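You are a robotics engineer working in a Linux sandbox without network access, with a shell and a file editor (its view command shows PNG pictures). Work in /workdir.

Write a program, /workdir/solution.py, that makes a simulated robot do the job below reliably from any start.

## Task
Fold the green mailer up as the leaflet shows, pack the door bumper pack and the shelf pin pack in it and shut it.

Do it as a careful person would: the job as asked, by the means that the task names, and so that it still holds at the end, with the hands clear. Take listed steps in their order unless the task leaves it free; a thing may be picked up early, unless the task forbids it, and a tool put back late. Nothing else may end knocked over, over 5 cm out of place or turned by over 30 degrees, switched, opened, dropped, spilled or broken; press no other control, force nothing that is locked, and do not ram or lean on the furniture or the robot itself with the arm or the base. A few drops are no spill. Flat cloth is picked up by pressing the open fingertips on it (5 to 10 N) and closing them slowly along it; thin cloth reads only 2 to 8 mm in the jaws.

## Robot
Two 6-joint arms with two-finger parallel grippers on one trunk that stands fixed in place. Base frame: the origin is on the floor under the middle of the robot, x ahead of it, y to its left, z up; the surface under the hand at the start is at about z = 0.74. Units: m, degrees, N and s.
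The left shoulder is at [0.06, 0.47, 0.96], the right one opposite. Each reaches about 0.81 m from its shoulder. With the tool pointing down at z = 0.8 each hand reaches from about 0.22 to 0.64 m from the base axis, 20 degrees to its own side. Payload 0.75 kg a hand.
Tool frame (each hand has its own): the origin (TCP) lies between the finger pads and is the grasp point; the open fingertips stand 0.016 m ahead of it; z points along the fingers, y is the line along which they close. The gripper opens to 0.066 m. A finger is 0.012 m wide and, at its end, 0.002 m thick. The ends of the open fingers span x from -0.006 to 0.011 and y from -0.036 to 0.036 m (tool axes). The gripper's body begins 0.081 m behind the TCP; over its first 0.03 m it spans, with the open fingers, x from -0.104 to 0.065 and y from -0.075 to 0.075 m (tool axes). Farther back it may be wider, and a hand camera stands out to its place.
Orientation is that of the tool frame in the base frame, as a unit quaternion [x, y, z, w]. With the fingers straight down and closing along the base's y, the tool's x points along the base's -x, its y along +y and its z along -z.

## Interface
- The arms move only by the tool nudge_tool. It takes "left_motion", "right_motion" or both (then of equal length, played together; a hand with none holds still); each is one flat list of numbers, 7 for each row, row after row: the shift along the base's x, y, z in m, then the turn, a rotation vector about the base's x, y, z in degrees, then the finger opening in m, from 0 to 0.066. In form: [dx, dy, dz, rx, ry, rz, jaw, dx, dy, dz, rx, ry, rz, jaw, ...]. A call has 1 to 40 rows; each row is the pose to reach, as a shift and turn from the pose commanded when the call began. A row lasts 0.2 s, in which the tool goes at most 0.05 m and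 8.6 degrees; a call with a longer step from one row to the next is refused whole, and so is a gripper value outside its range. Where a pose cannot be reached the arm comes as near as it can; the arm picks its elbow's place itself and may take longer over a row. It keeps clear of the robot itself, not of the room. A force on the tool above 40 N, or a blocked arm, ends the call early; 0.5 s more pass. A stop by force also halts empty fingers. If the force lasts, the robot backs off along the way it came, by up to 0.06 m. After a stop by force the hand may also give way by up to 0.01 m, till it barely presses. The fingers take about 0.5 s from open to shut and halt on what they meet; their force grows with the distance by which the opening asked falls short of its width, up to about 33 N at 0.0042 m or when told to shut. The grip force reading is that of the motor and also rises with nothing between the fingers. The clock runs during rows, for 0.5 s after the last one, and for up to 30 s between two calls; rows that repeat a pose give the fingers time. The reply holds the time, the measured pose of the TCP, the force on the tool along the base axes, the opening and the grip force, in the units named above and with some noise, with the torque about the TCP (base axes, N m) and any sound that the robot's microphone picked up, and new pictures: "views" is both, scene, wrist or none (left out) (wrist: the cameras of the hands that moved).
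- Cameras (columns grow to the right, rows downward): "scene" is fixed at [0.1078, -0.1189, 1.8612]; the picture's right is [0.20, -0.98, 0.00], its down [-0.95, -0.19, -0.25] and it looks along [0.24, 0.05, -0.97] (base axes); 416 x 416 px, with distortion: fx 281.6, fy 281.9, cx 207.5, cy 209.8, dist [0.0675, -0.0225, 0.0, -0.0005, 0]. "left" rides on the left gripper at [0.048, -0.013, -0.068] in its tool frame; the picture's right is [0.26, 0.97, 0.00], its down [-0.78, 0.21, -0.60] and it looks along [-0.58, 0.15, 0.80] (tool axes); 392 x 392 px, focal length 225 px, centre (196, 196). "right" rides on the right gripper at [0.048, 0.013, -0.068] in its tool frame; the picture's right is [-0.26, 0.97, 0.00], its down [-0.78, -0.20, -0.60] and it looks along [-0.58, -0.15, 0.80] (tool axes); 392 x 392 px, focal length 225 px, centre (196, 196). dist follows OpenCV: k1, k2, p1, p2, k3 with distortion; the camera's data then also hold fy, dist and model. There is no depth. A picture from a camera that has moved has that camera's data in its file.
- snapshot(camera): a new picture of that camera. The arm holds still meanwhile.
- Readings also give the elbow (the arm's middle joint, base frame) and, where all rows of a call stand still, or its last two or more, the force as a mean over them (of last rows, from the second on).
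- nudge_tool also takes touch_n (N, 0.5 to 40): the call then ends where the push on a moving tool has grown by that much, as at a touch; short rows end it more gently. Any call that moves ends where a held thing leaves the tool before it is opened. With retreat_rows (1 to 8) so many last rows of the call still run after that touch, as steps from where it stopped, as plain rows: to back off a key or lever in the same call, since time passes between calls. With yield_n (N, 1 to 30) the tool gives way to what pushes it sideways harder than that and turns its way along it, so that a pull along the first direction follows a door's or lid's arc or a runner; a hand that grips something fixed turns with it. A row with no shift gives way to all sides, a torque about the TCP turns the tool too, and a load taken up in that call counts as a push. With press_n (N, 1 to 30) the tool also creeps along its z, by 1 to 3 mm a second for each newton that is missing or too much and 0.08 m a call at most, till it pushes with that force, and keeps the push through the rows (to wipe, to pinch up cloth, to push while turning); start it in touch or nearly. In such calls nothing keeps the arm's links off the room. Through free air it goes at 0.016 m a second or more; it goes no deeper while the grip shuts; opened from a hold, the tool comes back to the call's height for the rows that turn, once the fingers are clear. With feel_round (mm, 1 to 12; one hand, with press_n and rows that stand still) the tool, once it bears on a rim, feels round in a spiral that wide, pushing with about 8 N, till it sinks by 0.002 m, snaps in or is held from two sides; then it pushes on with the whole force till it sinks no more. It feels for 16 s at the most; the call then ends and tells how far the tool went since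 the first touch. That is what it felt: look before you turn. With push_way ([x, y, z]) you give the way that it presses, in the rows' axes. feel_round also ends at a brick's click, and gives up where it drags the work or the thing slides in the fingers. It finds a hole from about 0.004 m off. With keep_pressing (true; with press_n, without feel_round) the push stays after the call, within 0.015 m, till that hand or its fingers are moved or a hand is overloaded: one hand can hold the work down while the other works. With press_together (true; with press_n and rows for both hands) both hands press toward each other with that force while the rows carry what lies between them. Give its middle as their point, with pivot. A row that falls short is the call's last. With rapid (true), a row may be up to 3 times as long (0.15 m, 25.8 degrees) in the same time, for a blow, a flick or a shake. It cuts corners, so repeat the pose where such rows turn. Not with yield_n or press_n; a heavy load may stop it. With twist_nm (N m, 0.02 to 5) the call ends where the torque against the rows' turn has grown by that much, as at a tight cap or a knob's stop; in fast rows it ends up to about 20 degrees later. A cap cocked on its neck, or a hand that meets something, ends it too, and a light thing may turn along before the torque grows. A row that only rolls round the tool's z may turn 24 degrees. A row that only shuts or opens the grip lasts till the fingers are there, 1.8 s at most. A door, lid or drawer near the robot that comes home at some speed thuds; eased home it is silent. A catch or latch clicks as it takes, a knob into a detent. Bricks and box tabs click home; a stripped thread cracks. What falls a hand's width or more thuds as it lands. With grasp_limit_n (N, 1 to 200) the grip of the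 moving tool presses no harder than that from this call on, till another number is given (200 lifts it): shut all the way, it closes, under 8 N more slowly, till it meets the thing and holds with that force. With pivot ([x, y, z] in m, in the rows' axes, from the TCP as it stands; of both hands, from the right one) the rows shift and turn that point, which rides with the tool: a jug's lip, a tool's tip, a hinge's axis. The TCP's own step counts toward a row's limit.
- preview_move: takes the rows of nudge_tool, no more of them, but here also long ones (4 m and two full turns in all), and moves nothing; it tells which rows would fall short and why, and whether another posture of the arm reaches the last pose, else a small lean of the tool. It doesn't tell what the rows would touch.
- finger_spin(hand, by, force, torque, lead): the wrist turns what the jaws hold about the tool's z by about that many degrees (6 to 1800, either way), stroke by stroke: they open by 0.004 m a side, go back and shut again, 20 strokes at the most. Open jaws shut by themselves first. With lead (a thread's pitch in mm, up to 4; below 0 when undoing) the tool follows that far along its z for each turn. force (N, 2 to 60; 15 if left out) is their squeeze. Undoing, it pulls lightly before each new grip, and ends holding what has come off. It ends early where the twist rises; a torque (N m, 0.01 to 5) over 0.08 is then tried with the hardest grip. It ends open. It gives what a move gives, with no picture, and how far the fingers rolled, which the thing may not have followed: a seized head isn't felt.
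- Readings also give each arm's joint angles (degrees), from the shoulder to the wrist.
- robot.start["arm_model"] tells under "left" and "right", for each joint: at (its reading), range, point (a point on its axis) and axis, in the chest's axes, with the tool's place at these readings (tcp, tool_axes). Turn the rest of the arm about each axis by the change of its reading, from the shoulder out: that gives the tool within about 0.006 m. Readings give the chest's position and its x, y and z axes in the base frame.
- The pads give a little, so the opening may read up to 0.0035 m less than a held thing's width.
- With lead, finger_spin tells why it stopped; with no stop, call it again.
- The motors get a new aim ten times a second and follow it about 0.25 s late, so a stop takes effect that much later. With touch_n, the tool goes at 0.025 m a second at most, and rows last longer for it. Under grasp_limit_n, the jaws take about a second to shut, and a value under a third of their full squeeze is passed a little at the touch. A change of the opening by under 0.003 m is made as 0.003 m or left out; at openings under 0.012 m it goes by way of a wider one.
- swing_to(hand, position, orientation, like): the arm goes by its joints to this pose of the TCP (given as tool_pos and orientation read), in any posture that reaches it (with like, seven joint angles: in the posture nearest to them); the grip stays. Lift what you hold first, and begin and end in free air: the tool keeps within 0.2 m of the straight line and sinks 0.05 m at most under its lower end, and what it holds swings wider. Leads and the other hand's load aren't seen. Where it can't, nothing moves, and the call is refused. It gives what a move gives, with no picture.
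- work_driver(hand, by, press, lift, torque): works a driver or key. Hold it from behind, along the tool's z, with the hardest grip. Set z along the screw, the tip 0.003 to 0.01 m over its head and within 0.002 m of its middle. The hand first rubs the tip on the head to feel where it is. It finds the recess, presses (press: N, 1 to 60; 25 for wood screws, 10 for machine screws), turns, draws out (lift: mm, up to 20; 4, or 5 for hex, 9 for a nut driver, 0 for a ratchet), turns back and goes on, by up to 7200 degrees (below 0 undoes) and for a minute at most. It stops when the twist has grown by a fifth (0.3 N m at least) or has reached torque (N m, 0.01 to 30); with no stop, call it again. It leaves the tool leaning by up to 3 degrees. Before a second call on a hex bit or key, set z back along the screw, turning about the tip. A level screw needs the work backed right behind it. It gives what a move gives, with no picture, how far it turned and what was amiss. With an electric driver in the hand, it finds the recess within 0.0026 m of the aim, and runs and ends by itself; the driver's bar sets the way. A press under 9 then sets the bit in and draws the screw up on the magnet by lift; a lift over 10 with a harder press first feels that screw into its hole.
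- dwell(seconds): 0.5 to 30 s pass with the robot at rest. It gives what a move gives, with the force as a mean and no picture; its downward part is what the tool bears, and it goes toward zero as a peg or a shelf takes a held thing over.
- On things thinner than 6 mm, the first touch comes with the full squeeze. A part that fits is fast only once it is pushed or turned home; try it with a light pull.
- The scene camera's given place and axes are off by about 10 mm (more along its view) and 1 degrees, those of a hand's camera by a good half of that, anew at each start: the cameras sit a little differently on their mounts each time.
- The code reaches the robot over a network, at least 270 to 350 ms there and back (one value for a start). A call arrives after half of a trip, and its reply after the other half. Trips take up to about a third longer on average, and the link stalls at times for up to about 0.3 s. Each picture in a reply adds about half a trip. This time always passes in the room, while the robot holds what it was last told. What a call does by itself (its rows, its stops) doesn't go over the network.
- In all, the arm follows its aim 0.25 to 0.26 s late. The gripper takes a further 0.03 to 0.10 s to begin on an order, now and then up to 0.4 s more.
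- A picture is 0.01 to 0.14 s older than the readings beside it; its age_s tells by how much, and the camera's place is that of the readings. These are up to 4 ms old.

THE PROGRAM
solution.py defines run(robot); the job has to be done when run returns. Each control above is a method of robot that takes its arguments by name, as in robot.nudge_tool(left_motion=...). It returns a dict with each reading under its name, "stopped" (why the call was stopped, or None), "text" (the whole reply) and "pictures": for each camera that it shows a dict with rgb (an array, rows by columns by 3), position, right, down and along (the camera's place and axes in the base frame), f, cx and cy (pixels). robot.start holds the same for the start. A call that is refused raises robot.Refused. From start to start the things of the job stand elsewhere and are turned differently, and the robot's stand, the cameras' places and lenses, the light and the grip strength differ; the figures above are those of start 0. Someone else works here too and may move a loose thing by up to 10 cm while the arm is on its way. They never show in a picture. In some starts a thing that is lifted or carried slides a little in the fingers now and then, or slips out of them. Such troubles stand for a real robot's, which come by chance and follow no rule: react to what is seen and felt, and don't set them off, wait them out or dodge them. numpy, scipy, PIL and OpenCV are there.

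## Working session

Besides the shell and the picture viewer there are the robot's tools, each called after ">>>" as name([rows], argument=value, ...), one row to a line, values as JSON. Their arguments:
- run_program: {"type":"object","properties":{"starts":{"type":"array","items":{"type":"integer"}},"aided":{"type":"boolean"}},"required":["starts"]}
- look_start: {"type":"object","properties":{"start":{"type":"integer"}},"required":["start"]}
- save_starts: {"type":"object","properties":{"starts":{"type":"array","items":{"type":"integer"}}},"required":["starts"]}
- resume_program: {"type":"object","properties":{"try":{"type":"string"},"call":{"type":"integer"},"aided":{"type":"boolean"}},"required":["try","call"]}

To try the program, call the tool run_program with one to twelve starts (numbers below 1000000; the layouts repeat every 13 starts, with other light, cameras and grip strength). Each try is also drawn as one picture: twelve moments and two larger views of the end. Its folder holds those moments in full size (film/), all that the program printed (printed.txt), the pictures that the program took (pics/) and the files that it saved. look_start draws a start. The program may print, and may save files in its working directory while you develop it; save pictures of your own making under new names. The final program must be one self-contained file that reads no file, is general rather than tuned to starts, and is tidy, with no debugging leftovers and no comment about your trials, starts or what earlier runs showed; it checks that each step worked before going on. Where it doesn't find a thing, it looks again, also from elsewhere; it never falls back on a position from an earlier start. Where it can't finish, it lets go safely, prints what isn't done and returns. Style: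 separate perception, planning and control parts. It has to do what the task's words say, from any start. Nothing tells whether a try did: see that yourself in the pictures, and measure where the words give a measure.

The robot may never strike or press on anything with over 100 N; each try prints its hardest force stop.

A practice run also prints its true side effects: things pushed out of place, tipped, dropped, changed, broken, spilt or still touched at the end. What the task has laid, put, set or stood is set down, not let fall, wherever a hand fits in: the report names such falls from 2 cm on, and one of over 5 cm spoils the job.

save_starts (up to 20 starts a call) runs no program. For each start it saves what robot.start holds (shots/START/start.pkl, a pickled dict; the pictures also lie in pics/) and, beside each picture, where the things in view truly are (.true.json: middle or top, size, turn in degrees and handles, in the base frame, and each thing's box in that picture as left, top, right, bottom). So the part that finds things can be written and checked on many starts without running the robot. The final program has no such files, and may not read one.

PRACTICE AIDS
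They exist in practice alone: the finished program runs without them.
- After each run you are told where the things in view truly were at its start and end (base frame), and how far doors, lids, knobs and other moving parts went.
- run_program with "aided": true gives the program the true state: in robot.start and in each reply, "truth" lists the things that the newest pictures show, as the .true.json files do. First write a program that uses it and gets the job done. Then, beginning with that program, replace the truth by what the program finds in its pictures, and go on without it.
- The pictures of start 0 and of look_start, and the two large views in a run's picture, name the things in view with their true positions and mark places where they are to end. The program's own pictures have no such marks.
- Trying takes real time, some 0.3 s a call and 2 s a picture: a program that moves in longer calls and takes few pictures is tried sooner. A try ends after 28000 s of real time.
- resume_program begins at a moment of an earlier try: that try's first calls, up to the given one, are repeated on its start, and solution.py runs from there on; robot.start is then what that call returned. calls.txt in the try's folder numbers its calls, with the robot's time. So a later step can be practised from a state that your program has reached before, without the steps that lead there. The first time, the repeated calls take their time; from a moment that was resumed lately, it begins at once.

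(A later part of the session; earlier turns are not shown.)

```bash
cd /workdir; cat src/d_see.py
```

```text
# ======================================================================= perception

def square(size):
    return np.ones((size, size), np.uint8)


class Camera:
    """A pinhole camera: its place, its axes (right, down, along) as columns, and its lens."""

    def __init__(self, place, axes, focal, centre):
        self.place, self.axes, self.focal, self.centre = place, axes, focal, centre

    def moved(self, pivot, rotation, shift):
        return Camera(pivot + rotation @ (self.place - pivot) + shift, rotation @ self.axes, self.focal, self.centre)

    def pixels(self, points):
        """Picture coordinates, counted from the picture's corner."""
        local = (points - self.place) @ self.axes
        return local[..., :2] / np.maximum(local[..., 2:], 1.0) * self.focal + self.centre

    def on_level(self, pixels, height):
        rays = np.c_[(pixels - self.centre) / self.focal, np.ones(len(pixels))] @ self.axes.T
        return self.place + rays * (height - self.place[2]) / np.minimum(rays[:, 2:], -1e-3)

    def fill(self, canvas, points, colour):
        """Paints the convex figure that these points span; what is too near is cut off."""
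        depth = (points - self.place) @ self.axes[:, 2] - 10
        if depth.min() < 0:
            near, far = depth < 0, depth >= 0
            share = depth[far, None] / (depth[far, None] - depth[near])
            cuts = points[far, None] + share[..., None] * (points[near] - points[far, None])
            points = np.r_[points[far], cuts.reshape(-1, 3)]
        if len(points) > 2:
            spots = self.pixels(points) * len(canvas) / (2 * self.centre[1]) - 0.5
            cv2.fillConvexPoly(canvas, cv2.convexHull(np.round(16 * spots).astype(np.int32)), colour, shift=4)


def card_share(rgb, greenness):
    """How much of each pixel is card. `greenness` (0 on the table, 1 on card) is blind to shade but favours the
    brighter side of an edge, so along edges the share comes from the green excess of the pixels around."""
    red, green, blue = np.moveaxis(cv2.GaussianBlur(rgb.astype(np.float32), (0, 0), 0.5), 2, 0)
    excess, smooth = green - np.maximum(red, blue), cv2.GaussianBlur(greenness, (0, 0), 0.7)
    sure, bare = (smooth > 0.6).astype(np.float32), (smooth < 0.25).astype(np.float32)
    nearby = lambda image: cv2.GaussianBlur(image, (0, 0), 1.8)
    high, low = (nearby(excess * mask) / (nearby(mask) + 1e-6) for mask in (sure, bare))
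    share = np.clip((excess - low) / np.maximum(high - low, 5), 0, 1)
    edge = (nearby(sure) > 0.02) & (nearby(bare) > 0.02)
    return np.maximum(np.clip((greenness - 0.2) / 0.6, 0, 1), share * edge).astype(np.float32)


def patches(colour):
    """Where a colour is strong, with the parts next to that in which glare has paled it."""
    strong, weak = (cv2.morphologyEx((colour > least).astype(np.uint8), cv2.MORPH_OPEN, square(3)) for least in (0.47, 0.23))
    labels = cv2.connectedComponents(weak)[1]
    return np.isin(labels, labels[strong > 0])


class View:
    """A picture of a hand's camera, or of the scene camera, sorted into card, packs and the robot's own dark parts."""

    def __init__(self, picture, hand=None, q=None):
        self.hand, self.q = hand, q
        axes = Rotation.from_matrix(np.c_[picture['right'], picture['down'], picture['along']]).as_matrix()
        self.as_read = Camera(1000 * np.array(picture['position']), axes, picture['f'],
                              np.array([picture['cx'], picture['cy']], float))
        red, green, blue = np.moveaxis(np.log(picture['rgb'].astype(np.float32) + 6), 2, 0)
        tint = green - np.maximum(red, blue)
        smooth, light = cv2.GaussianBlur(tint, (0, 0), 1.2), np.maximum(red, green)
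        bright = light > np.percentile(light, 95) - 0.75
        card = np.percentile(np.r_[smooth[bright & (smooth > 0.15)], [0.25] * 200], 35)
        table = np.median(np.r_[smooth[bright & (smooth < 0.05)], [-0.07] * 200])
        pale = np.percentile(np.r_[light[smooth > 0.15], [np.percentile(light, 95) - 0.3] * 200], 85)
        self.card = card_share(picture['rgb'], (tint - table) / (card - table))
        warmth = cv2.GaussianBlur(np.minimum(red, green) - blue, (0, 0), 0.8)
        wood = np.median(np.r_[warmth[bright & (smooth < 0.05)], [0.2] * 200])
        self.packs = {'door bumper pack': patches((min(wood, 0.2) - warmth) * (blue > green)),
                      'shelf pin pack': patches((warmth - wood) * (np.abs(red - green - 0.05 + table) < 0.2))}
        robot = ((light < pale - 0.3) & (smooth < 0.75 * card)).astype(np.uint8)
        hidden = robot | np.any(list(self.packs.values()), 0)
        self.clear = 1 - cv2.dilate(cv2.morphologyEx(hidden, cv2.MORPH_OPEN, square(5)), square(7)).astype(np.float32)

    def camera(self, calibration):
        """The camera where it truly was."""
        (tcp, axes), (tip, true_axes) = forward(self.hand, self.q), calibration.tip(self.q)
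        camera = self.as_read.moved(tcp, true_axes @ axes.T, tip - TCP_TO_TIP * true_axes[:, 2] - tcp)
        return camera.moved(camera.place, turn(true_axes @ calibration.tilt), true_axes @ calibration.mount)


def beside_fingers(views):
    """The part of a camera's picture that the open fingers leave free, from views of many places."""
    fingers = (np.mean([view.clear for view in views], 0) < 0.55).astype(np.uint8)
    return 1 - cv2.morphologyEx(fingers, cv2.MORPH_OPEN, square(9)).astype(np.float32)


def far_to_near(corners, normals, eye):
    """An order of the panels in which none hides a later one."""
    middles = np.array([points.mean(0) for points in corners])
    toward = normals * np.sign(((eye - middles) * normals).sum(1))[:, None]
    heights = [points @ toward.T - (middles * toward).sum(1) for points in corners]
    lowest, highest = np.array([h.min(0) for h in heights]), np.array([h.max(0) for h in heights])
    hides, left, order = np.minimum(-lowest.T, highest), list(range(len(corners))), []
    while left:
        order.append(left.pop(int(np.maximum(hides[np.ix_(left, left)] - 1, 0).sum(1).argmin())))
    return order


def paint_mailer(canvas, camera, mailer):
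    """Paints the mailer as the camera should see it: its faces white, its cut edges black."""
    names = [name for name in PANELS if not mailer.covered(name)]
    corners = [mailer.corners(name) for name in names]
    normals = np.array([mailer.pose(name)[0][:, 2] for name in names])
    for i in far_to_near(corners, normals, camera.place):
        name, points = names[i], corners[i]
        lift = normals[i] * np.sign((camera.place - points[0]) @ normals[i]) * CARD / 2
        camera.fill(canvas, np.r_[points + lift, points - lift], 255)
        if len(CUT_SIDES[name]):
            rim = points[CUT_SIDES[name]]
            facing = np.cross(rim[:, 1] - rim[:, 0], normals[i])
            facing *= np.sign(((rim[:, 0] - points.mean(0)) * facing).sum(1))[:, None]
            for side in rim[((camera.place - rim[:, 0]) * facing).sum(1) > 0]:
                camera.fill(canvas, np.r_[side + lift, side - lift], 0)
            camera.fill(canvas, points + lift, 255)
        for slot, hand in SLOTS if name == 'base' else ():
            if not mailer.locked(hand):
                camera.fill(canvas, slot @ mailer.pose(name)[0].T + mailer.pose(name)[1] + lift, 0)


class Match:
    """Compares what was seen in some pictures with paintings of a model."""

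    def __init__(self, seen, weights, paint):
        self.seen, self.weights, self.paint = seen, weights, paint
        self.shrunk = {}

    def gap(self, model, shrink, blur):
        """Blurred difference between painting and pictures, at a `shrink`th of their size."""
        size = len(self.seen[0]) // shrink
        small = lambda image: cv2.resize(image, (size, size), interpolation=cv2.INTER_AREA)
        if shrink not in self.shrunk:
            self.shrunk[shrink] = [(small(s * w), small(w)) for s, w in zip(self.seen, self.weights)]
        gaps = []
        for i, (seen, weight) in enumerate(self.shrunk[shrink]):
            canvas = np.zeros((3 * size, 3 * size), np.uint8)
            self.paint(canvas, i, model)
            gaps.append(cv2.GaussianBlur(small(canvas) * weight / 255 - seen, (0, 0), blur).ravel())
        return np.concatenate(gaps) * shrink

    def cost(self, model, shrink=2):
        """About how many pixels differ."""
        return shrink * float(np.abs(self.gap(model, shrink, 0.8)).sum())

    def refine(self, build, values, steps, spread, stages=((4, 2.0), (2, 1.5), (2, 0.8), (1, 1.0))):
        """Gauss-Newton from coarse to fine, on the numbers from which `build` makes the model. `steps` move an edge
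        by a pixel or so; `spread` is how far each number may lie from its first value. Gives the model and how much
        the pictures tell about the numbers."""
        first, values, prior = np.array(values, float), np.array(values, float), np.diag(np.asarray(spread) ** -2.0)
        for shrink, blur in stages:
            gap_at, reach = lambda v: self.gap(build(v), shrink, blur), np.asarray(steps) * shrink * blur
            slopes = np.array([(gap_at(values + e) - gap_at(values - e)) / np.float32(2 * e.sum()) for e in np.diag(reach)])
            told, gap = slopes @ slopes.T / 4, gap_at(values)
            for _ in range(6):
                change = -np.linalg.solve(told + prior, slopes @ gap / 4 + prior @ (values - first))
                change /= max(1, np.abs(change / reach).max() / 2.5)
                trial = gap_at(values + change)
                if trial @ trial > gap @ gap:
                    break
                values, gap = values + change, trial
                if np.abs(change / reach).max() < 0.05:
                    break
        return build(values), told


def card_match(views, paint):
    return Match([view.card for view in views], [view.clear for view in views], paint)


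def mailer_match(views, calibrations):
    cameras = [view.camera(calibrations[view.hand]) for view in views]
    return card_match(views, lambda canvas, i, mailer: paint_mailer(canvas, cameras[i], mailer))


def find_blank(views, calibrations):
    """Rough place of the flat blank: slides and turns its outline over a plan of the table."""
    cell, corner, size = 6.0, np.array([-100.0, -600.0]), 200
    grid = np.dstack([*(corner[:, None, None] + cell * np.mgrid[:size, :size]), np.full((size, size), TABLE)])
    votes, count = np.zeros((size, size), np.float32), 0.5
    for view in views:
        camera = view.camera(calibrations[view.hand])
        spots = camera.pixels(grid).astype(np.float32)
        clear = cv2.remap(view.clear, spots, None, cv2.INTER_LINEAR)
        votes, count = votes + clear * (2 * cv2.remap(view.card, spots, None, cv2.INTER_LINEAR) - 1), count + clear
    best = []
    for yaw in range(-180, 180, 4):
        stencil, flat = np.zeros((111, 111), np.float32), Mailer(0, 0, yaw)
        for name in PANELS:
            cv2.fillConvexPoly(stencil, np.round(flat.corners(name)[:, 1::-1] / cell + 55).astype(np.int32), 1)
        score = cv2.filter2D(votes / count, -1, stencil, borderType=cv2.BORDER_CONSTANT) / stencil.sum()
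        best.append((score.max(), *(corner + cell * np.array(np.unravel_index(score.argmax(), score.shape))), yaw))
    return Mailer(*max(best)[1:]) if max(best)[0] > 0.35 else None


def shapes(part):
    """The ways in which a part of the mailer may stand, each as the angles of its creases."""
    hand, kind = part.split()[0], part.split()[-1]
    if kind == 'side':
        raised = [(outer, outer / 3) for outer in range(0, 91, 10)]
        return [side_angles(hand, *pair) for pair in [*raised, *product(range(30, 81, 10), (75, 95, 115)), (90, 180)]]
    spans = {'back': {'back': range(0, 101, 10), 'lid': range(-45, 16, 15)},
             'lid': {'lid': range(-45, 91, 9), 'tuck': range(0, 106, 15)},
             'ear': {part: range(-40, 121, 10)}}.get(kind, {part: range(0, 111, 10)})
    return [dict(zip(spans, angles)) for angles in product(*spans.values())]


def track(views, calibrations, mailer, choices=(), drift=15.0):
    """Fits the mailer's place and its bent creases to the views. Each of the `choices` lists shapes of one part, of
    which the best is taken first. Gives the mailer and the share of the card in view that it does not explain."""
    match = mailer_match(views, calibrations)
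    loose = {name for choice in choices for name in choice[0] if not name.endswith(('top', 'inner'))}
    for stages in (((8, 2.0), (4, 2.0))[drift < 8:], ((4, 1.5), (4, 0.8)), ((4, 0.8), (2, 1.0), (1, 1.0))):
        for choice in choices:
            mailer = min([mailer] + [mailer.folded(angles) for angles in choice], key=match.cost)
        names = [name for name in CREASES if (name in loose or mailer[name]) and not mailer.fixed(name)]
        names = names if stages[-1][1] < 2 else []
        mailer, _ = match.refine(
            lambda v, rest=mailer: rest.placed(*v[:3]).folded(dict(zip(names, v[3:]))),
            [*mailer.place, *(mailer[name] for name in names)],
            [1, 1, 0.4, *(0.4 if name in ('back', 'lid') else 1 for name in names)],
            [drift, drift, drift / 2, *(20 if name in loose else 4 for name in names)], stages)
    return mailer, match.cost(mailer) / (1 + sum((view.card * view.clear).sum() for view in views))


def search(views, calibrations, mailer):
    """Rough place of a mailer that has been pushed away."""
    match, shifts = mailer_match(views, calibrations), range(-120, 121, 30)
    return min((mailer.placed(*(mailer.place + change)) for change in product(shifts, shifts, range(-40, 41, 20))),
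               key=lambda guess: match.cost(guess, 8))


def pack_blobs(name, view):
    """Outlines of the patches that have the colour of that pack, the largest first."""
    mask = cv2.morphologyEx(view.packs[name].astype(np.uint8), cv2.MORPH_CLOSE, square(5))
    blobs = cv2.findContours(cv2.morphologyEx(mask, cv2.MORPH_OPEN, square(3)), cv2.RETR_EXTERNAL, cv2.CHAIN_APPROX_SIMPLE)[0]
    return sorted(map(cv2.convexHull, blobs), key=cv2.contourArea, reverse=True)


def glimpse(name, views):
    """Rough place on the table of as much of the pack as one of the views shows; None if none does."""
    for view in views:
        for blob in pack_blobs(name, view):
            outline = view.as_read.on_level(blob[:, 0] + 0.5, TABLE + 12)[:, :2].astype(np.float32)
            x, y = cv2.minAreaRect(outline)[0]
            if 300 < cv2.contourArea(outline) < 16000 and 160 < x < 720 and abs(y) < 680:
                return np.array([x, y, TABLE])
    return None


def find_pack(name, views, calibrations, floor=TABLE):
    """The pack of that name as it lies on a level, from the views that show it best; None if none does."""
    found, (length, width, height) = [], Pack.SIZES[name]
    for view in views:
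        for blob in pack_blobs(name, view)[:1]:
            camera = view.camera(calibrations[view.hand])
            outline = camera.on_level(blob[:, 0] + 0.5, floor + height * 0.7)[:, :2].astype(np.float32)
            share = cv2.contourArea(outline) / (length * width)
            if 0.45 < share < 2.4 and cv2.contourArea(blob) > 150:
                seen = cv2.fillConvexPoly(np.zeros_like(view.card), blob, 1)
                found.append((cv2.contourArea(blob) * min(share, 1) ** 3, cv2.minAreaRect(outline)[0], camera, seen,
                              np.maximum(view.clear, cv2.dilate(seen, square(9)))))
    if not found:
        return None
    _, middles, cameras, seen, weights = zip(*sorted(found, key=lambda item: -item[0])[:2])
    match = Match(seen, weights, lambda canvas, i, pack: cameras[i].fill(canvas, pack.corners(), 255))
    build = lambda values: Pack(name, *values, floor)
    start = min(((*middles[0], yaw) for yaw in range(0, 180, 12)), key=lambda values: match.cost(build(values)))
    return match.refine(build, start, [1, 1, 2], [30, 30, 30])[0]


def unscreened(view, camera, mailer, point):
    """The part of a view in which neither the robot nor the mailer can hide a thing at that point."""
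    canvas = view.clear.copy()
    for name in PANELS:
        panel = mailer.frame(name)
        if np.prod((np.array([camera.place, point]) - panel.origin) @ panel.normal) < 0:
            camera.fill(canvas, mailer.corners(name), 0)
    return cv2.erode(canvas, square(5))


def find_fallen(name, views, calibrations, mailer):
    """The pack of that name, however it lies in, on or by the box; None unless two of the views show it."""
    shown = [(view, view.camera(calibrations[view.hand]), cv2.fillConvexPoly(np.zeros_like(view.card), blob, 1))
             for view in views for blob in pack_blobs(name, view)[:1] if cv2.contourArea(blob) > 60]
    if len(shown) < 2:
        return None
    _, cameras, seen = zip(*shown)
    rays = np.array([[camera.on_level(np.argwhere(mask).mean(0)[None, ::-1], height)[0] for _, camera, mask in shown]
                     for height in TABLE + np.arange(9, 80, 2)])
    x, y, z = middle = rays[rays.var(1).sum(1).argmin()].mean(0)
    weights = [np.maximum(unscreened(view, camera, mailer, middle), mask) for view, camera, mask in shown]
    match = Match(seen, weights, lambda canvas, i, pack: cameras[i].fill(canvas, pack.corners(), 255))
    build, floor = lambda values: Pack(name, *values), TABLE + CARD * mailer.holds(middle)

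    def best(floor, tilts, spread):
        starts = sorted(product([x], [y], range(-90, 90, 18), [floor], tilts, tilts), key=lambda v: match.cost(build(v), 4))
        return min((match.refine(build, start, [1, 1, 2, 1, 2, 3], [20, 20, 40, *spread])[0] for start in starts[:4]),
                   key=match.cost)
    level = best(floor, [0], [0.01, 0.01, 0.01])
    other = min(best(z - 9, [0], [20, 0.01, 0.01]), best(floor, range(-90, 90, 18), [0.01, 40, 60]), key=match.cost)
    return other if match.cost(other) < 0.6 * match.cost(level) - 0.05 * np.sum(seen) else level


class Sighting:
    """The camera's pose against the flat blank in one view, and how well that view fixes it."""

    def __init__(self, view, calibration, mailer, rough):
        self.view, self.mailer, start = view, mailer, view.camera(calibration)
        green = np.argwhere(view.card * view.clear > 0.5)[::20, ::-1]
        self.pivot = np.median(start.on_level(np.r_[green, [start.centre]], TABLE), axis=0)
        placed = lambda values: start.moved(self.pivot, about(values[:3], 1), values[3:])
        match = card_match([view], lambda canvas, _, camera: paint_mailer(canvas, camera, mailer))
        stages = ((8, 2.0), (8, 1.0), (4, 1.5), (4, 0.8), (2, 1.0)) if rough else ((2, 1.0), (1, 1.0), (1, 0.8))
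        self.camera, told = match.refine(placed, np.zeros(6), [1.2, 1.2, 0.5, 1, 1, 2.5], [3, 3, 6, 30, 30, 12], stages)
        doubt = np.linalg.inv(told + 1e-4 * np.eye(6)) + np.diag([0.08, 0.08, 0.05, 0.3, 0.3, 0.3]) ** 2
        self.scale = np.linalg.cholesky(np.linalg.inv(doubt)).T

    def miss(self, calibration, mailer):
        """How far off this view is, in units of its doubt, with the arm so and the blank there."""
        camera = self.view.camera(calibration).moved(
            mailer.at(), about(Z, self.mailer.yaw - mailer.yaw), self.mailer.at() - mailer.at())
        spin = turn_between(self.camera.axes, camera.axes)
        shift = camera.place - self.camera.moved(self.pivot, turn(spin), 0).place
        return self.scale @ np.r_[np.degrees(spin), shift]


def calibrate(views, mailer):
    """Finds the errors of both arms and cameras, and the flat blank's place, from many views of it. Also gives how
    far each view disagrees, in units of its doubt."""
    spread = np.array([0.7, 0.5, 0.7, 2, 2, 2, 4, 4, 3, 4, 4, 9, 0.5, 0.5, 0.5])
    values = np.r_[np.zeros(30), mailer.place]
    unpack = lambda v: ({hand: Calibration(hand, v[15 * i:15 * i + 15]) for i, hand in enumerate(HANDS)},
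                        Mailer(*v[30:]))
    for rough in (True, False):
        calibrations, mailer = unpack(values)
        sightings = [Sighting(view, calibrations[view.hand], mailer, rough) for view in views]

        def misses(v):
            arms, blank_now = unpack(v)
            return np.concatenate([s.miss(arms[s.view.hand], blank_now) for s in sightings] + [v[:30] / np.tile(spread, 2)])
        for loss in ('soft_l1', 'cauchy'):
            values = least_squares(misses, values, loss=loss, f_scale=2.0, max_nfev=25).x
    return (*unpack(values), np.linalg.norm(misses(values)[:-30].reshape(-1, 6), axis=1))
```

```bash
cd /workdir; cat src/e_plan.py
```

```text
# ======================================================================= planning

class Goal:
    """A point on a hand's way. What is left out stays as it was; `push` is the force to exert."""

    def __init__(self, tip=None, axes=None, jaw=None, push=None):
        self.tip, self.axes, self.jaw, self.push = tip, axes, jaw, push

    def shifted(self, shift):
        return Goal(self.tip + shift, self.axes, self.jaw, self.push)


WALL_PLACE, LID_PLACE = (412.0, 85.0, -78.0), (335.0, 35.0, -90.0)
BOX_PLACE, PACKING_PLACE = (361.0, 80.0, -91.0), (351.0, -8.0, -85.0)
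PACK_OF = {'left': 'shelf pin pack', 'right': 'door bumper pack'}
PARKING = {'left': (340.0, 450.0), 'right': (360.0, -375.0)}
DOWN, GRASP_HEIGHT, GRASP_LEAN = tool_axes(-Z, -X), 5.0, 10.0
SURVEY = {
    'left': [(66, 4, 122, -52, 51, -31), (57, 6, 117, 15, 40, 42), (42, 5, 126, 72, 27, 18), (11, 21, 144, 114, 77, 1),
             (19, 49, 65, 65, 75, 110), (26, 50, 64, 48, 108, -18), (29, 55, 43, 18, 108, -58)],
    'right': [(81, 19, 113, -80, 61, -35), (31, 47, 65, 70, 72, 93), (24, 30, 113, 104, 61, 58), (53, 0, 126, 75, 24, 37),
              (54, 19, 116, 49, 27, 16), (35, 52, 64, 57, 90, 21), (38, 54, 35, 13, 107, -68)]}
FRONT_HOLD, LID_HOLD, CRANK_HOLD = (-21, 28, -0.73, 0.27, -14), (30, 187, 0.35, -0.4, -100), (-14, 7, 0.09, -0.37, 54)
FLAP_HOLD = (200, -15, 0.4, 0, -90)
EAR_CAMERA = {'front': -30, 'back': -50}
OVERFOLD = {'front': (150, 89, 162), 'back': (153, 84, 160), 'front ear': (147, 90, 165), 'back ear': (150, 90, 165),
            'tuck': (122, 71, 140), 'wing': (155, 91, 172)}
ASIDE = {'left': (-45, -4, -0.05, -0.02, 86), 'right': (42, -1, 0.14, -0.07, 86)}
LOCK_HOLD = {'left': (-21, 4, -0.35, -0.04, 34), 'right': (25, 12, 0.31, -0.32, 130)}
WING_HOLD = {'left': (0, 33, 0, -0.37, 91), 'right': (31, 8, 0.28, -0.28, 112)}
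CATCH_LEAN, SCOOP_LEAN, SCOOP_FORCE, HOLD_FORCE, DRAG_FORCE, SLIDE_FORCE = 10.0, 24.0, 11.0, 25.0, 10.0, 7.0
CLOSE, FAR = 210.0, 330.0
PACK_GRIP, CARD_GRIP, SEAT_GRIP, FULL_GRIP, SEAT_FORCE = 12.0, 18.0, 22.0, 200.0, 33.0
STIFFNESS, KEPT, TABLE_FRICTION = 0.035, 0.56, 0.72
CRANK = [(0, 0, 45, 0), (20, 3, 35, 5), (45, 5, 10, 12), (65, 0, -5, 15), (80, -12, -5, 18), (95, -22, -5, 20),
         (108, -30, 0, 22), (118, -36, 0, 24)]
SIDE_RISE = [(0, 0, 4, 36), (8, 12, 20, 36), (30, 24, 20, 30), (55, 40, 20, 24), (78, 56, 20, 24)]


def between(stages, count):
    """Rows of numbers that run evenly through the stages, `count` rows to each."""
    stages = np.array(stages, float)
    return [a + share * (b - a) for a, b in zip(stages, stages[1:]) for share in np.arange(1, count + 1) / count]


def leaning(toward, lean, camera_side):
    """Fingers down, with the wrist leaning that way."""
    return tool_axes(-Z * cosd(lean) - toward * sind(lean), camera_side)


def by_finger(point, axes, jaw, side, push=None):
    """The goal that puts the tip of the finger on that side at the point."""
    return Goal(point - jaw / 2 * axes[:, 1] * np.sign(axes[:, 1] @ side), axes, jaw, push)


def outward(hand):
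    return -SIDE[hand] * Y


def viewing(hand, target, toward, distance, camera_side=-X):
    """The open hand's camera looks at the target from that direction, past the fingertips."""
    ray = unit([-0.31, -0.08 * SIDE[hand], 0.95])
    axes = tool_axes(-toward, camera_side) @ tool_axes(ray, X).T
    return Goal(target + distance * unit(toward) - axes @ [48, 13 * SIDE[hand], -84], axes, OPEN, 0 * Z)


def overviews(mailer, hand, distance):
    """One camera looks from over the mailer and one from its front, each from its own side; the best poses first."""
    x, y, _ = np.clip(mailer.at(45 * SIDE[hand]), (280, -130, 0), (440, 220, 0))
    return [viewing(hand, np.array([x, y, TABLE + 30]), Z + more * (0.42 * outward(hand) - (0.48 if hand == 'left' else 0.08) * X), distance)
            for more in (1, 1.3, 1.7, 2.2)]


def close_ups(hand, spot, distance):
    """Poses that look at a spot on the table from above, or else more from the shoulder's side."""
    return [viewing(hand, spot, Z + lean * unit((SHOULDER[hand] - spot) * (1, 1, 0)), distance) for lean in (0.25, 0, 0.5, 0.8, 1.2, -0.3)]


def search_spots(hand):
    return [np.array([x, 0, TABLE]) + y * outward(hand) for y in (330, 480, 170, 20) for x in (280, 450)]


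def drag_route(mailer, place):
    """Places of the flat blank on its way: sideways first, so that the lid stays away from the table's back, and a
    little too far, as the fingers slip."""
    start = np.array([mailer.x, mailer.y, place[2] + wrap(mailer.yaw - place[2])])
    end = place + np.clip((place - start) * (0.15, 0.15, 0.5), (-12, -12, -10), (12, 12, 10))
    stages = [start, (min(start[0], end[0]), *end[1:]), end] if mailer.away(place) > 50 and end[0] > start[0] + 20 else [start, end]
    return [mailer] + [mailer.placed(*stage) for stage in between(stages, 6)]


def drag_ways(route, hand):
    """Shut fingers ride on the flat side wall, best where they stay well within reach. They trail the wrist, lest
    friction dig them in."""
    ways = []
    for (out, trail), right in product(((0.35, 0.3), (0.4, 0.15), (0.45, 0)), (122, 150, 200)):
        choices = [[mailer.at(right * SIDE[hand], back, CARD) for mailer in route] for back in (0, 15, -15, 30, -30, 45, -45)]
        spots = min(choices, key=lambda way: max(45, *(abs(spot[0] - 365) for spot in way)))
        axes = tool_axes(-Z - out * outward(hand) - trail * X * max(unit(spots[-1] - spots[-2])[0], 0), -X)
        ways.append([Goal(spots[0], axes, 0)] + [Goal(end, axes, push=DRAG_FORCE * (TABLE_FRICTION * unit(end - start) - Z))
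                                                 for start, end in zip(spots, spots[1:])])
    return ways


def wall_pinch(mailer, hand, jaw=None):
    """Fingers astride the standing front wall."""
    return Goal(mailer.frame('front').at(42, 22 * SIDE[hand]), leaning(SIDE[hand] * mailer.right, 8, SIDE[hand] * mailer.right), jaw)


def on_rim(pack):
    return pack.flat and pack.foot[2] > TABLE + 45


def graspable(mailer, pack, hand):
    """Whether the pack lies flat with room for the fingers: clear of the box, on its rim, or at its place in it."""
    return pack.flat and (on_rim(pack) or not mailer.holds(pack.foot, 70)
                          or np.linalg.norm(pack.foot - pack_place(mailer, hand).tip) < 11)


def pack_grasps(mailer, pack, hand):
    """The ways to take a pack by its long sides, the easiest first; the later ones tilt away from the robot."""
    camera, jaw = (mailer.back, pack.size[1] + 11) if mailer.holds(pack.foot, 20) else (0.6 * outward(hand) - X, OPEN)
    long_side = about(Z, pack.yaw) @ X
    long_side = long_side * np.sign(long_side @ camera + 1e-9)
    return [Goal(pack.foot + max(GRASP_HEIGHT, 2.5 + jaw / 2 * sind(tilt)) * Z,
                 about(long_side * np.sign(long_side[1]), tilt) @ leaning(-way * long_side, GRASP_LEAN, way * long_side), jaw)
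            for tilt in (0, 6, 10, 14) for way in (1, -1)]


def holding(mailer, right, back, lean_right, lean_back, camera):
    """Shut fingers on the base; the camera is turned by that angle from the right toward the back."""
    return Goal(mailer.at(right, back, CARD), tool_axes(-mailer.way(lean_right, lean_back, 1),
                                                        mailer.way(cosd(camera), sind(camera))), 0)


def overfold(name, bent, angle):
    """How far to bend a crease so that it springs back to where it should stand; farther where it has been bent to
    `bent` before and stands at `angle` only."""
    first, rest, most = OVERFOLD[name.split(' ', 1)[-1]]
    if bent is None or angle < 0.35 * bent:
        return bent or first
    return min(bent + np.clip((rest - angle) / KEPT, 0, 8), most)


def crease_moment(name, angle):
    """What it takes, in N mm, to bend a fresh crease so far."""
    return STIFFNESS * PANELS[name].width * np.sign(angle) * min(abs(angle), 0.43 * abs(angle) + 7)


class Scoop:
    """Raises the edge of a flap that lies on the table, so that the open hand's outer finger gets under it."""

    def __init__(self, mailer, name, along, camera_side):
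        self.name, self.along, self.camera_side = name, along, camera_side
        self.length, flat = PANELS[name].outline[:, 0].max(), mailer.folded(dict.fromkeys(CREASES, 0))
        self.flap, self.edge = flat.frame(name), mailer.frame(name).at(self.length, along)
        self.gap = self.edge[2] - TABLE - CARD / 2

    def at(self, frame, beyond=0.0, off=-1.0, push=None, lean=SCOOP_LEAN, jaw=OPEN):
        """The fingertip so far beyond the edge of the flap, as it stands in that frame."""
        return by_finger(frame.at(self.length + beyond, self.along, off),
                         leaning(self.flap.out, lean, self.camera_side), jaw, self.flap.out, push)

    def start(self):
        return self.at(self.flap, 4, lean=CATCH_LEAN)

    def engage(self):
        """Slides over the table up to the edge, and presses against it."""
        return [self.at(self.flap, -1, push=-SCOOP_FORCE * self.flap.out - 3 * Z, lean=CATCH_LEAN)] + [Goal()] * 6

    def lift(self):
        """Friction carries the edge up, quickly lest it creep off, till the crease takes a set; the finger lets go."""
        way = [self.at(self.flap.bent(angle), -1, push=-SCOOP_FORCE * self.flap.out + Z * angle / 25, lean=CATCH_LEAN + angle / 4)
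               for angle in (0, 3, 10, 20, 31, 42, 45, 45, 45)]
        return way + [self.at(self.flap.bent(40), 8, push=0 * Z), self.start().shifted(20 * Z)]

    def under(self, lean):
        """Down to the table, and in under the raised edge."""
        return [self.at(self.flap, beyond, off, push, lean) for beyond, off, push in (
            (6, 8, 0 * Z), (4, 0, -Z), (-3, 0, -Z - 2 * self.flap.out))]

    def bending(self, frame, angle, depth, lean=SCOOP_LEAN, jaw=OPEN):
        """So deep under the flap, with the force that bends its crease so far."""
        return self.at(frame, -depth, -2, crease_moment(self.name, angle) / (self.length - depth) * frame.normal, lean, jaw)

    def overfolding(self, first, top):
        """The finger carries the flap round, while the other one draws in out of the holding hand's way."""
        return [self.bending(self.flap.bent(angle), angle, min(angle / 2.5, 16), jaw=np.interp(angle, [70, 110], [OPEN, 32]))
                for angle in np.r_[first:top:7, top]]


def wing_pinch(mailer, hand, back, lid, wing, tilt, depth=13.0, off=0.0, jaw=None, push=None):
    """Fingers on a lid wing, pointing at its crease, with the mailer folded so."""
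    frame = mailer.folded({'back': back, 'lid': lid, hand + ' wing': wing}).frame(hand + ' wing')
    return Goal(frame.at(depth, 198, off), tool_axes(frame.way(-cosd(tilt), -sind(tilt)), -frame.along), jaw, push)


def crank(mailer, hand, back, lid, wing, tilt):
    """The pinch on the wing, with the force that bends both creases and one that holds the base down."""
    force = (crease_moment('back', back) - crease_moment('lid', lid)) / PANELS['back'].outline[:, 0].max()
    push = mailer.frame('back', back).way(-np.interp(back, [30, 65, 85, 118, 135, 155], [0, 5, 14, 16, 10, 5.5]), 0, force)
    return wing_pinch(mailer, hand, back, lid, wing, tilt, push=push + 0.1 * SIDE[hand] * min(push[2], 0) * mailer.right)


def crank_stages(back, top):
    """Back wall, lid, wing and tilt of the hand, from the back wall's angle on up to `top`."""
    stages = np.array(CRANK + [(top, -36 - 0.8 * (top - 118), 0, 24)])
    return [[np.interp(angle, stages[:, 0], column) for column in stages.T] for angle in np.r_[back:top:4.0, top]]


def wing_entry(mailer, hand, stage):
    """With one finger under the wing, the hand shuts on it."""
    return [wing_pinch(mailer, hand, *stage, off=max(jaw / 2 - 3, 0), jaw=jaw, push=0 * Z)
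            for jaw in (66, 66, 58, 48, 36, 24, 12, 0, 0, 0)]


def under_wing(mailer, hand, stage):
    """One finger goes under the wing of a lid that is off the table."""
    wing, axes = mailer.frame(hand + ' wing'), wing_pinch(mailer, hand, *stage).axes
    return [by_finger(wing.at(out, 198, off), axes, OPEN, -wing.normal) for out, off in ((72, -7), (40, -5))]


def ear_push(mailer, hand, wall, angle, share):
    """Shut fingers behind an ear at that angle, with that share of the force that bends it so far."""
    name, end, side = '%s %s ear' % (hand, wall), 1 if wall == 'back' else -1, SIDE[hand]
    ear = mailer.frame(name, angle)
    up = mailer.way(side * np.interp(angle, [45, 150], [1.2, 0.8]), -end * np.interp(angle, [110, 155], [0, 0.22]), 1)
    return Goal(ear.at(47, 80 * end, -5), tool_axes(-up, mailer.way(side * cosd(EAR_CAMERA[wall]), sind(EAR_CAMERA[wall]))), 0,
                share * crease_moment(name, max(angle, 20)) / 47 * ear.normal)


def ear_way(mailer, hand, wall, top):
    """Comes from outside, gets behind an ear and pushes it round to that angle."""
    first = min(mailer['%s %s ear' % (hand, wall)], 60) - 24
    way = [ear_push(mailer, hand, wall, angle, np.clip((angle - first - 24) / 30, 0, 1)) for angle in np.r_[first:top:9, top]]
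    return [way[0].shifted(mailer.way(SIDE[hand] * 40, 0, 25) * (first < 0))] + way


def ear_press(mailer, hand, wall, share, force):
    """Shut fingers on an ear's top edge, or on the side wall over it, that share of the way to where the ear stands
    square and its wall upright."""
    name = '%s %s ear' % (hand, wall)
    square = {wall: 93, name: min(mailer[name], 90 - 0.5 * max(mailer[name] - 95, 0))}
    ear = mailer.folded({crease: mailer[crease] + share * (angle - mailer[crease]) for crease, angle in square.items()}).frame(name)
    height = 128.5 if mailer.locked(hand) else 123
    return Goal(ear.at(28, height if wall == 'back' else -height), leaning(outward(hand), 8, -outward(hand)), 0, -force * Z)


def side_folded(mailer, hand, outer, over):
    return mailer.folded(side_angles(hand, outer, over))


def straddle(mailer, hand, outer, over, radius, lean, jaw=None):
    """One fingertip on the inner side wall's outer face; the other, unless `jaw` is given, on the outer wall's."""
    folded = side_folded(mailer, hand, outer, over)
    point, wall = folded.frame(hand + ' inner').at(radius, 0, -CARD / 2), folded.frame(hand + ' outer')
    out = SIDE[hand] * mailer.right
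    axes = about(mailer.right, 7) @ leaning(out, lean, -mailer.back)
    if jaw is None:
        jaw = (CARD / 2 + (point - wall.origin) @ wall.normal) / abs(axes[:, 1] @ wall.normal)
    return by_finger(point, axes, jaw, -out, -np.interp(outer + over, [140, 180, 225, 240], [0, 3, 3, 0]) * Z)


def side_ways(mailer, hand):
    """The way that raises a side wall from where it stands and tips its inner wall into the box, and the way that turns
    that one on down. An inner wall that has been over before is left alone till it has passed over the ears."""
    outer, over, level = mailer[hand + ' outer'] - 6, mailer.over(hand) - 6, (86, 92, 47, 28)
    if over > 55:
        rise = [(outer, min(over - 10, 82), 44, 28 + 0.8 * (86 - outer)), (84, 80, 47, 30), level]
        first = straddle(mailer, hand, *rise[0], OPEN)
        way = [first.shifted(-55 * first.axes[:, 2]), first]
    else:
        rise = [(outer, over, 48, 28, 56), (76, 60, 48, 28, 56), (*level, 62)]
        way = [straddle(mailer, hand, *rise[0])]
    stages = [level, (86, 105, 45, 22), (86.5, 126, 46.5, 12), (87, 148, 48, 2), (88, 156, 53, -3)]
    return (way + [straddle(mailer, hand, *row) for row in between(rise, 7)],
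            [straddle(mailer, hand, *row) for row in between(stages, 5)])


def wall_grip(mailer, hand, lean):
    """Fingers on both faces of the doubled side wall, leaning in over the box by that angle."""
    return straddle(mailer, hand, 90, 180, 48, -lean, 8)


def side_squeeze(mailer, hand, start, height, lean):
    """From `start`, the fingers shut on the side wall at that height. Meanwhile they lean in, so that the inner one
    lifts the tabs along the base and does not jam them."""
    shut, upright = wall_grip(mailer, hand, lean), wall_grip(mailer, hand, 0).axes
    end = np.r_[shut.tip[:2], height]
    return [Goal(start.tip + share * (end - start.tip), shut.axes, start.jaw + share * (8 - start.jaw), 0 * Z)
            for share in np.linspace(0.2, 1, 5)] + [Goal(end, jaw=0)] * 7 + [Goal(axes=upright)] * 3


def top_press(mailer, hand):
    """Shut fingers on the top of a side wall."""
    return Goal(mailer.at(99.5 * SIDE[hand], 0, 68), leaning(outward(hand), 8, -outward(hand)), 0)


def tuck_pinch(mailer, lid, tuck, depth=22.0, jaw=None):
    """The left hand's fingers on the tuck flap from the side, so deep, with lid and flap at those angles."""
    flap = mailer.folded({'lid': lid, 'tuck': tuck}).frame('tuck')
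    return Goal(flap.at(35, depth - 87), tool_axes(flap.along, flap.out), jaw)


def wing_push(mailer, hand, angle, radius, play, share):
    """From the side: one fingertip on the outer face of a wing at that angle, with that share of the force that bends
    it; the other is `play` behind the lid, which gives way a little."""
    mailer = mailer.folded({'lid': mailer['lid'] + share * np.interp(angle, [0, 30, 60, 95], [0, 5, 5, 0])})
    flat, wing = mailer.frame(hand + ' wing', 0), mailer.frame(hand + ' wing', angle)
    point = wing.at(radius, 186, -CARD / 2)
    jaw = np.clip((point - flat.origin) @ flat.normal + CARD / 2 + play, 12, OPEN)
    axes = tool_axes(flat.way(-1, 0, -np.interp(angle, [20, 120], [0.4, 0])), -flat.along)
    return by_finger(point, axes, jaw, flat.normal, -share * crease_moment(hand + ' wing', angle) / radius * max(sind(angle), 0) * flat.out)


def wing_ways(mailer, hand, top):
    """The way that folds a wing over to `top`, and the way back, slow enough that it does not snap open."""
    first, top = min(mailer[hand + ' wing'], 70) - 35, min(top, 166)
    return ([wing_push(mailer, hand, angle, 44, np.interp(angle, [110, 134], [20, 0]), 1) for angle in np.r_[first:top:8, top]],
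            [wing_push(mailer, hand, angle, 41, 5, 0) for angle in np.arange(min(top, 160) - 4, 66, -6)])


def corner_grip(mailer, lid, tuck, play=0.0, out=0.0):
    """The left hand's fingers astride the crease between lid and tuck flap, always on the same two spots, so that they
    bend it by shutting. `play` takes the front finger off the flap, `out` takes both back from the crease."""
    folded = mailer.folded({'lid': lid, 'tuck': tuck})
    point = folded.frame('lid').at(85, -60, -CARD / 2)
    across = folded.frame('tuck').at(32, -60, -CARD / 2) - point
    up, tilt = np.cross(unit(across), mailer.right), np.interp(lid, [-40, 10, 40, 56], [72, 52, 32, 22])
    axes = tool_axes(mailer.right * sind(tilt) - up * cosd(tilt), -mailer.right)
    return by_finger(point + (6 * sind(tilt) + out) * up, axes, min(np.linalg.norm(across) + play, OPEN), -across)


def tucking_way(mailer):
    """Pinches the tuck flap in and takes the lid down till the flap's edge is behind the front wall: quickly and ever
    tighter, as the fingers creep toward the crease."""
    stages = [(10, mailer['tuck']), (30, 104), (43, 122), (70, 128)]
    return [corner_grip(mailer, *row) for row in between(stages, 6)]


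def lid_press(mailer, lid):
    """One finger of the left hand on the lid and the other in the air before it."""
    point, up = mailer.frame('lid', lid).at(85, -60, -CARD / 2), mailer.way(0, -sind(10), cosd(10))
    return by_finger(point + 2 * up, tool_axes(mailer.right * sind(22) - up * cosd(22), -mailer.right), OPEN, mailer.back)


def wall_press(mailer):
    """Open fingers on the top edge of the front wall, leaning out of the lid's way."""
    return Goal(mailer.frame('front').at(64, 0, -0.5), leaning(-mailer.back, 17, mailer.back), 60)


def side_press(mailer, hand):
    """Shut fingers on the top of a side wall, leaning out of the way of the lid and the other hand."""
    out = SIDE[hand] * mailer.right
    return Goal(mailer.at(100.5 * SIDE[hand], -53, 68), leaning(out, 35, -out), 0)


def pack_place(mailer, hand):
    """The grasp on the hand's pack where that is to lie in the box."""
    return Goal(mailer.at(35 * SIDE[hand], 4, CARD + GRASP_HEIGHT), leaning(-mailer.back, GRASP_LEAN, mailer.back))


def pack_route(mailer, pack, hand):
    """A pack stays low till it is beside the box; then it goes over the side wall, just in front of the lid's wing."""
    place = pack_place(mailer, hand)
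    back = min(((mailer.corners(hand + ' wing') - place.tip) @ mailer.back).min() - pack.size[0] / 2 - 17, 0)
    stages = [(165, back, 20), (135, back, 84), (0, back, 84), (0, 0, 76)]
    first = 1 if on_rim(pack) else 3 if mailer.holds(pack.foot) else 0
    return [place.shifted(mailer.way(right * SIDE[hand], back, up)) for right, back, up in stages[first:]]


def pack_slides(mailer, pack, hand):
    """Ways on which shut fingers on a pack's top slide it or tip it flat. In the box, a flat one goes to its place and
    any other toward the far end; outside, it goes toward the table's side."""
    top = pack.top() - 6 * Z * (not pack.flat)
    if mailer.holds(pack.foot):
        end = pack_place(mailer, hand).tip if pack.flat else mailer.at(-40 * np.sign((top - mailer.at()) @ mailer.right))
        way = (end - top) * (1, 1, 0)
        choices = [leaning(unit((mailer.at(right * SIDE[hand], -150) - top) * (1, 1, 0)), 15, mailer.back) for right in (0, 200)]
    else:
        way = 110 * unit(np.r_[PARKING[hand], top[2]] - top)
        choices = [leaning(toward, lean, camera) for camera in (-X, outward(hand), -outward(hand))
                   for toward in (unit(way), X) for lean in (20, 30, 40)]
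    push = SLIDE_FORCE * (0.5 * unit(way) - Z) * (1 if pack.flat else 0.5)
    return [[Goal(top, axes, 0), Goal(top, axes, push=push * Z), Goal(top + way, axes, push=push)] for axes in choices]


def in_box(mailer, pack, hand):
    """Whether the pack lies under the lid, clear of the wings and the tuck flap; the first one leaves room for the other."""
    right, back, up = np.array([mailer.right, mailer.back, Z]) @ (pack.corners() - mailer.at()).T
    return (-86 < right.min() and right.max() < (10 if hand == HANDS[0] else 86)
            and -54 < back.min() and back.max() < 68 and up.max() < 58)
```

```bash
cd /workdir; cat src/f_ctl.py src/h_run.py
```

```text
# ======================================================================= control

class Servo:
    """Aims one soft arm: learns its joints' friction, its sag and the offset of its command."""

    GIVE = np.radians([0.58, 0.225, 0.19, 0.68, 0.42, 3.0]) / 1000

    def __init__(self, hand, reply):
        self.hand, self.calibration = hand, Calibration(hand)
        self.model = np.r_[np.radians([0.17, 0.72, 0.43, 0.25, 0.2, 0.2]), np.ones(6), np.zeros(6)]
        self.doubt = np.diag(np.r_[np.radians([0.05, 0.15, 0.1, 0.08, 0.05, 0.05]), np.full(6, 0.2),
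                                   np.zeros(6)] ** 2)
        self.jaw = OPEN
        self.read(reply)
        self.restart()

    def read(self, reply):
        self.q = read_joints(reply, self.hand)
        self.force = np.array(reply[self.hand + '_wrist_force'])
        self.opening = 1000 * reply[self.hand + '_opening']

    def restart(self):
        """Starts afresh from the readings: the arm hangs under its command, by a height known only roughly."""
        self.aim, self.way, self.push = self.q, np.zeros(6), np.zeros(3)
        self.command = forward(self.hand, self.q - 0.75 * weight_sag(self.hand, self.q))
        self.model[12:] = self.doubt[12:] = self.doubt[:, 12:] = 0
        self.doubt[12:, 12:] = np.diag(np.r_[8, 8, 10, np.radians([1.5] * 3)] ** 2)

    def now(self):
        return self.calibration.tip(self.q)

    def aimed(self):
        return self.calibration.tip(self.aim)

    def miss(self):
        return self.now()[0] - self.aimed()[0]

    def _drift(self, q, way):
        """Linear map from the model to how far the joints come to rest off their command."""
        tcp, axes = forward(self.hand, q)
        slope = jacobian(self.hand, q, tcp)
        slope[3:] = axes.T @ slope[3:]
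        return np.c_[-np.diag(way), np.diag(weight_sag(self.hand, q)), np.linalg.inv(slope)]

    def row(self, q, way, push):
        """The command that brings the joints to q, moving that way and pushing so."""
        tcp, axes = forward(self.hand, q)
        load = self.GIVE * (push @ jacobian(self.hand, q, tcp + TCP_TO_TIP * axes[:, 2])[:3])
        tcp, axes = forward(self.hand, q + load - self._drift(q, way)[:, :12] @ self.model[:12])
        return tcp - self.model[12:15], axes @ turn(-self.model[15:])

    def rows(self, path):
        """Commands for a path of (joints, jaw, push). Each joint's friction is made up for, but not while the hand
        pushes on the spot: there the joints would creep on."""
        way, mark, last, rows = self.way, self.aim, self.aim, []
        for q, jaw, push in path:
            moves = np.abs(q - mark) > np.radians(0.04)
            way, mark = np.where(moves, np.sign(q - mark), way), np.where(moves, q, mark)
            if push.any() and np.abs(q - last).max() < 1e-5:
                way = np.zeros(6)
            rows.append((self.row(q, way, push), q, way, jaw, push))
            last = q
        return rows

    def learn(self, before):
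        """Kalman update after a move through free air."""
        travel = np.abs(self.q - before)
        self.doubt[12:, 12:] += np.diag(np.r_[[1.0] * 3, np.radians([0.3] * 3)] ** 2) * min(travel.sum(), 1)
        slope = self._drift(self.q, self.way)
        noise = np.radians([0.11, 0.12, 0.15, 0.3, 0.15, 0.3]) + self.model[:6] * (travel < np.radians(0.08))
        gain = self.doubt @ slope.T @ np.linalg.inv(slope @ self.doubt @ slope.T + np.diag(noise ** 2))
        self.model = self.model + gain @ (self.q - self.aim)
        self.doubt = self.doubt - gain @ slope @ self.doubt
        self.aim = self.q


class Hands:
    """Moves both hands along ways of goals."""

    def __init__(self, robot):
        self.robot, self.reply, self.clicks = robot, robot.start, 0
        self.servo = {hand: Servo(hand, robot.start) for hand in HANDS}

    def __getitem__(self, hand):
        return self.servo[hand]

    def path(self, hand, goals, step, by_joints):
        """Cuts a way into rows of (joints, jaw, push)."""
        servo = self.servo[hand]
        (tip, axes), q, jaw, push, path = servo.aimed(), servo.aim, servo.jaw, servo.push, []
        for goal in goals:
            end = tip if goal.tip is None else goal.tip
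            end_axes = axes if goal.axes is None else goal.axes
            end_push = push if goal.push is None else np.asarray(goal.push, float)
            jaw = jaw if goal.jaw is None else goal.jaw
            end_q, spin = servo.calibration.joints_for(end, end_axes), turn_between(axes, end_axes)
            if end_q is None:
                raise Trouble('the %s hand cannot reach %s' % (hand, np.round(end)))
            swing = np.abs(end_q - q) @ [1, 1, 1, 0.5, 1, 0.5] if by_joints else np.linalg.norm(spin)
            count = max(1, int(np.ceil(max(np.linalg.norm(end - tip) / step, np.degrees(swing) / 5,
                                           np.linalg.norm(end_push - push) / 4) - 1e-6)))
            for share in np.arange(1, count + 1) / count:
                between = q + share * (end_q - q) if by_joints else servo.calibration.joints_for(
                    tip + share * (end - tip), turn(share * spin) @ axes)
                if between is None:
                    raise Trouble('the %s hand cannot get to %s' % (hand, np.round(end)))
                path.append((between, jaw, push + share * (end_push - push)))
            tip, axes, q, push = end, end_axes, end_q, end_push
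        return path

    def move(self, ways, step=5.0, free=False, by_joints=False, **options):
        """Plays the ways (hand: goals). Moves through free air end gently and are learnt from."""
        paths = {hand: self.path(hand, goals, step, by_joints) for hand, goals in ways.items()}
        before = {hand: self.servo[hand].q for hand in paths}
        for hand, path in paths.items():
            if free:
                start, (end, jaw, push) = path[-2][0] if len(path) > 1 else self.servo[hand].aim, path[-1]
                path[-1:] = [(end + share * (start - end), jaw, push) for share in (0.45, 0.15, 0)]
        self._follow(paths, options)
        for hand in paths if free else ():
            self.servo[hand].learn(before[hand])
        return self.reply

    def reachable(self, hand, choices, above=0.0):
        """The first of the goals, or ways, that the hand reaches with some room to spare, also from so far above."""
        for choice in choices:
            postures = [self.servo[hand].calibration.joints_for(goal.tip + shift, goal.axes) for goal in np.ravel(choice)
                        for shift in (0, above * Z, 12 * unit((goal.tip - SHOULDER[hand]) * (1, 1, 0)))]
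            if all(q is not None and shelf_gap(hand, q) > 22 for q in postures):
                return choice
        raise Trouble('the %s hand cannot reach %s' % (hand, np.round(np.ravel(choices[0])[0].tip)))

    def travel(self, goals):
        """By the joints, through free air, to one goal for each hand."""
        self.move({hand: [goal] for hand, goal in goals.items()}, 30, free=True, by_joints=True)

    def withdraw(self, hands, way=60 * Z, **options):
        """Stops pushing and backs off."""
        self.move({hand: [Goal(push=0 * Z), Goal(self.servo[hand].aimed()[0] + way)] for hand in hands}, 20,
                  free=True, **options)

    def approach(self, goals, above=100.0, gap=6.0):
        """Comes down to just over the goals."""
        self.travel({hand: goal.shifted(above * Z) for hand, goal in goals.items()})
        self.descend(goals, gap)

    def descend(self, goals, gap):
        for height, step in ((gap + 18, 25), (gap, 7)):
            self.move({hand: [goal.shifted(height * Z)] for hand, goal in goals.items()}, step, free=True)

    def press(self, goals, force, above=100.0):
        """Comes down on the goals and bears on them with that force."""
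        self.approach(goals, above)
        self.move({hand: [goal, Goal(push=-force * Z)] for hand, goal in goals.items()}, 4)
        if max(abs(self.servo[hand].miss()[2]) for hand in goals) > 12:
            raise Trouble('a finger does not bear where it should')

    def back_off(self, hand, opening, grip):
        """After a mishap: stops pushing, sets the fingers, and leaves backward and upward as far as it reaches."""
        servo = self.servo[hand]
        tip, axes = servo.now()
        back = tip - axes[:, 2] * np.clip(TABLE + 200 - tip[2], 0, 70)
        for goal in (Goal(tip, axes, servo.jaw, 0 * Z), Goal(jaw=opening), Goal(back),
                     *(Goal(np.r_[back[:2], height]) for height in TABLE + np.array([110, 150, 190]) if height > back[2])):
            with suppress(Trouble):
                self.move({hand: [goal, Goal(), Goal()]}, 15, free=goal.jaw is None, grasp_limit_n=grip)

    def insist(self, hand, times=2):
        """Where the card resists more or less than was reckoned, moves the aim on by what the hand falls short."""
        servo = self.servo[hand]
        goal = servo.aimed()[0]
        for _ in range(times):
            self.move({hand: [Goal(servo.aimed()[0] + 0.8 * (goal - servo.now()[0]))] + [Goal()] * 5})

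    def dwell(self, seconds):
        self.reply = self.robot.dwell(seconds=seconds)
        for servo in self.servo.values():
            servo.read(self.reply)

    def view(self, hand):
        return View(self.robot.snapshot(camera=hand)['pictures'][hand], hand, self.servo[hand].q)

    def scene(self):
        return View(self.robot.snapshot(camera='scene')['pictures']['scene'])

    def calibrations(self):
        return {hand: servo.calibration for hand, servo in self.servo.items()}

    def _follow(self, paths, options, tries=3):
        """Plays the paths. A stop for which no moving hand's force is to blame slackens both hands: they take up
        their loads again and go on."""
        holds = {hand: (servo.aim, servo.jaw, servo.push) for hand, servo in self.servo.items()
                 if hand not in paths and servo.push.any()}
        rows = {hand: self.servo[hand].rows(path) for hand, path in paths.items()}
        length = max(map(len, rows.values()))
        for first in range(0, length, 40):
            last = min(first + 40, length)
            why = self._play({hand: [part[min(i, len(part) - 1)] for i in range(first, last)]
                              for hand, part in rows.items()}, options if last == length else {})
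            if why:
                break
        else:
            return
        stop = re.search(r'row (\d+) \((\w+) hand\)', why)
        if not (tries and stop and ('left the tool' in why or stop[2] in holds)):
            raise Trouble('a move was cut short: %s' % why)
        if holds:
            self._follow({hand: self._ramp(hand, row, (0.2, 0.4, 0.6, 0.8, 0.9)) for hand, row in holds.items()}, {}, 0)
        rests = {hand: path[min(max(first + int(stop[1]) - 2, 0), len(path) - 1):] for hand, path in paths.items()}
        self._follow({hand: self._ramp(hand, rest[0], (0.35, 0.7)) + rest for hand, rest in rests.items()}, options, tries - 1)

    def _ramp(self, hand, row, shares):
        """Rows that lead a slack hand toward that row."""
        start, (q, jaw, push) = self.servo[hand].aim, row
        return [(start + min(2 * share, 1) * (q - start), jaw, share * push) for share in shares]

    def _play(self, rows, options):
        """One call of the robot. Gives the reason if it ended early."""
        motions = {}
        for hand, part in rows.items():
            tcp, axes = self.servo[hand].command
            motions[hand + '_motion'] = [float(value) for (end, end_axes), _, _, jaw, _ in part for value in np.r_[
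                (end - tcp) / 1000, np.degrees(turn_between(axes, end_axes)), jaw / 1000]]
        try:
            self.reply = self.robot.nudge_tool(**motions, **options)
        except self.robot.Refused as refusal:
            raise Trouble('a move was refused: %s' % refusal)
        for hand, part in rows.items():
            servo = self.servo[hand]
            servo.command, servo.aim, servo.way, servo.jaw, servo.push = part[-1]
        self.clicks += self.reply.get('heard', '').count('click')
        why = self.reply['stopped'] or 'out of reach' * ('out of reach' in self.reply['text'])
        for hand, servo in self.servo.items():
            servo.read(self.reply)
            if self.reply['stopped'] or why and hand in rows:
                servo.restart()
        return why


def run(robot):
    job = Job(robot)
    steps = job.steps()
    for number, (_, step) in enumerate(steps):
        try:
            step()
        except (Trouble, robot.Refused, np.linalg.LinAlgError) as trouble:
            with suppress(Trouble):
                job.let_go()
            print('Stopped, as %s. Not done: %s.' % (trouble, '; '.join(name for name, _ in steps[number:])))
            return
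    print('The mailer is folded, packed and shut.')
```

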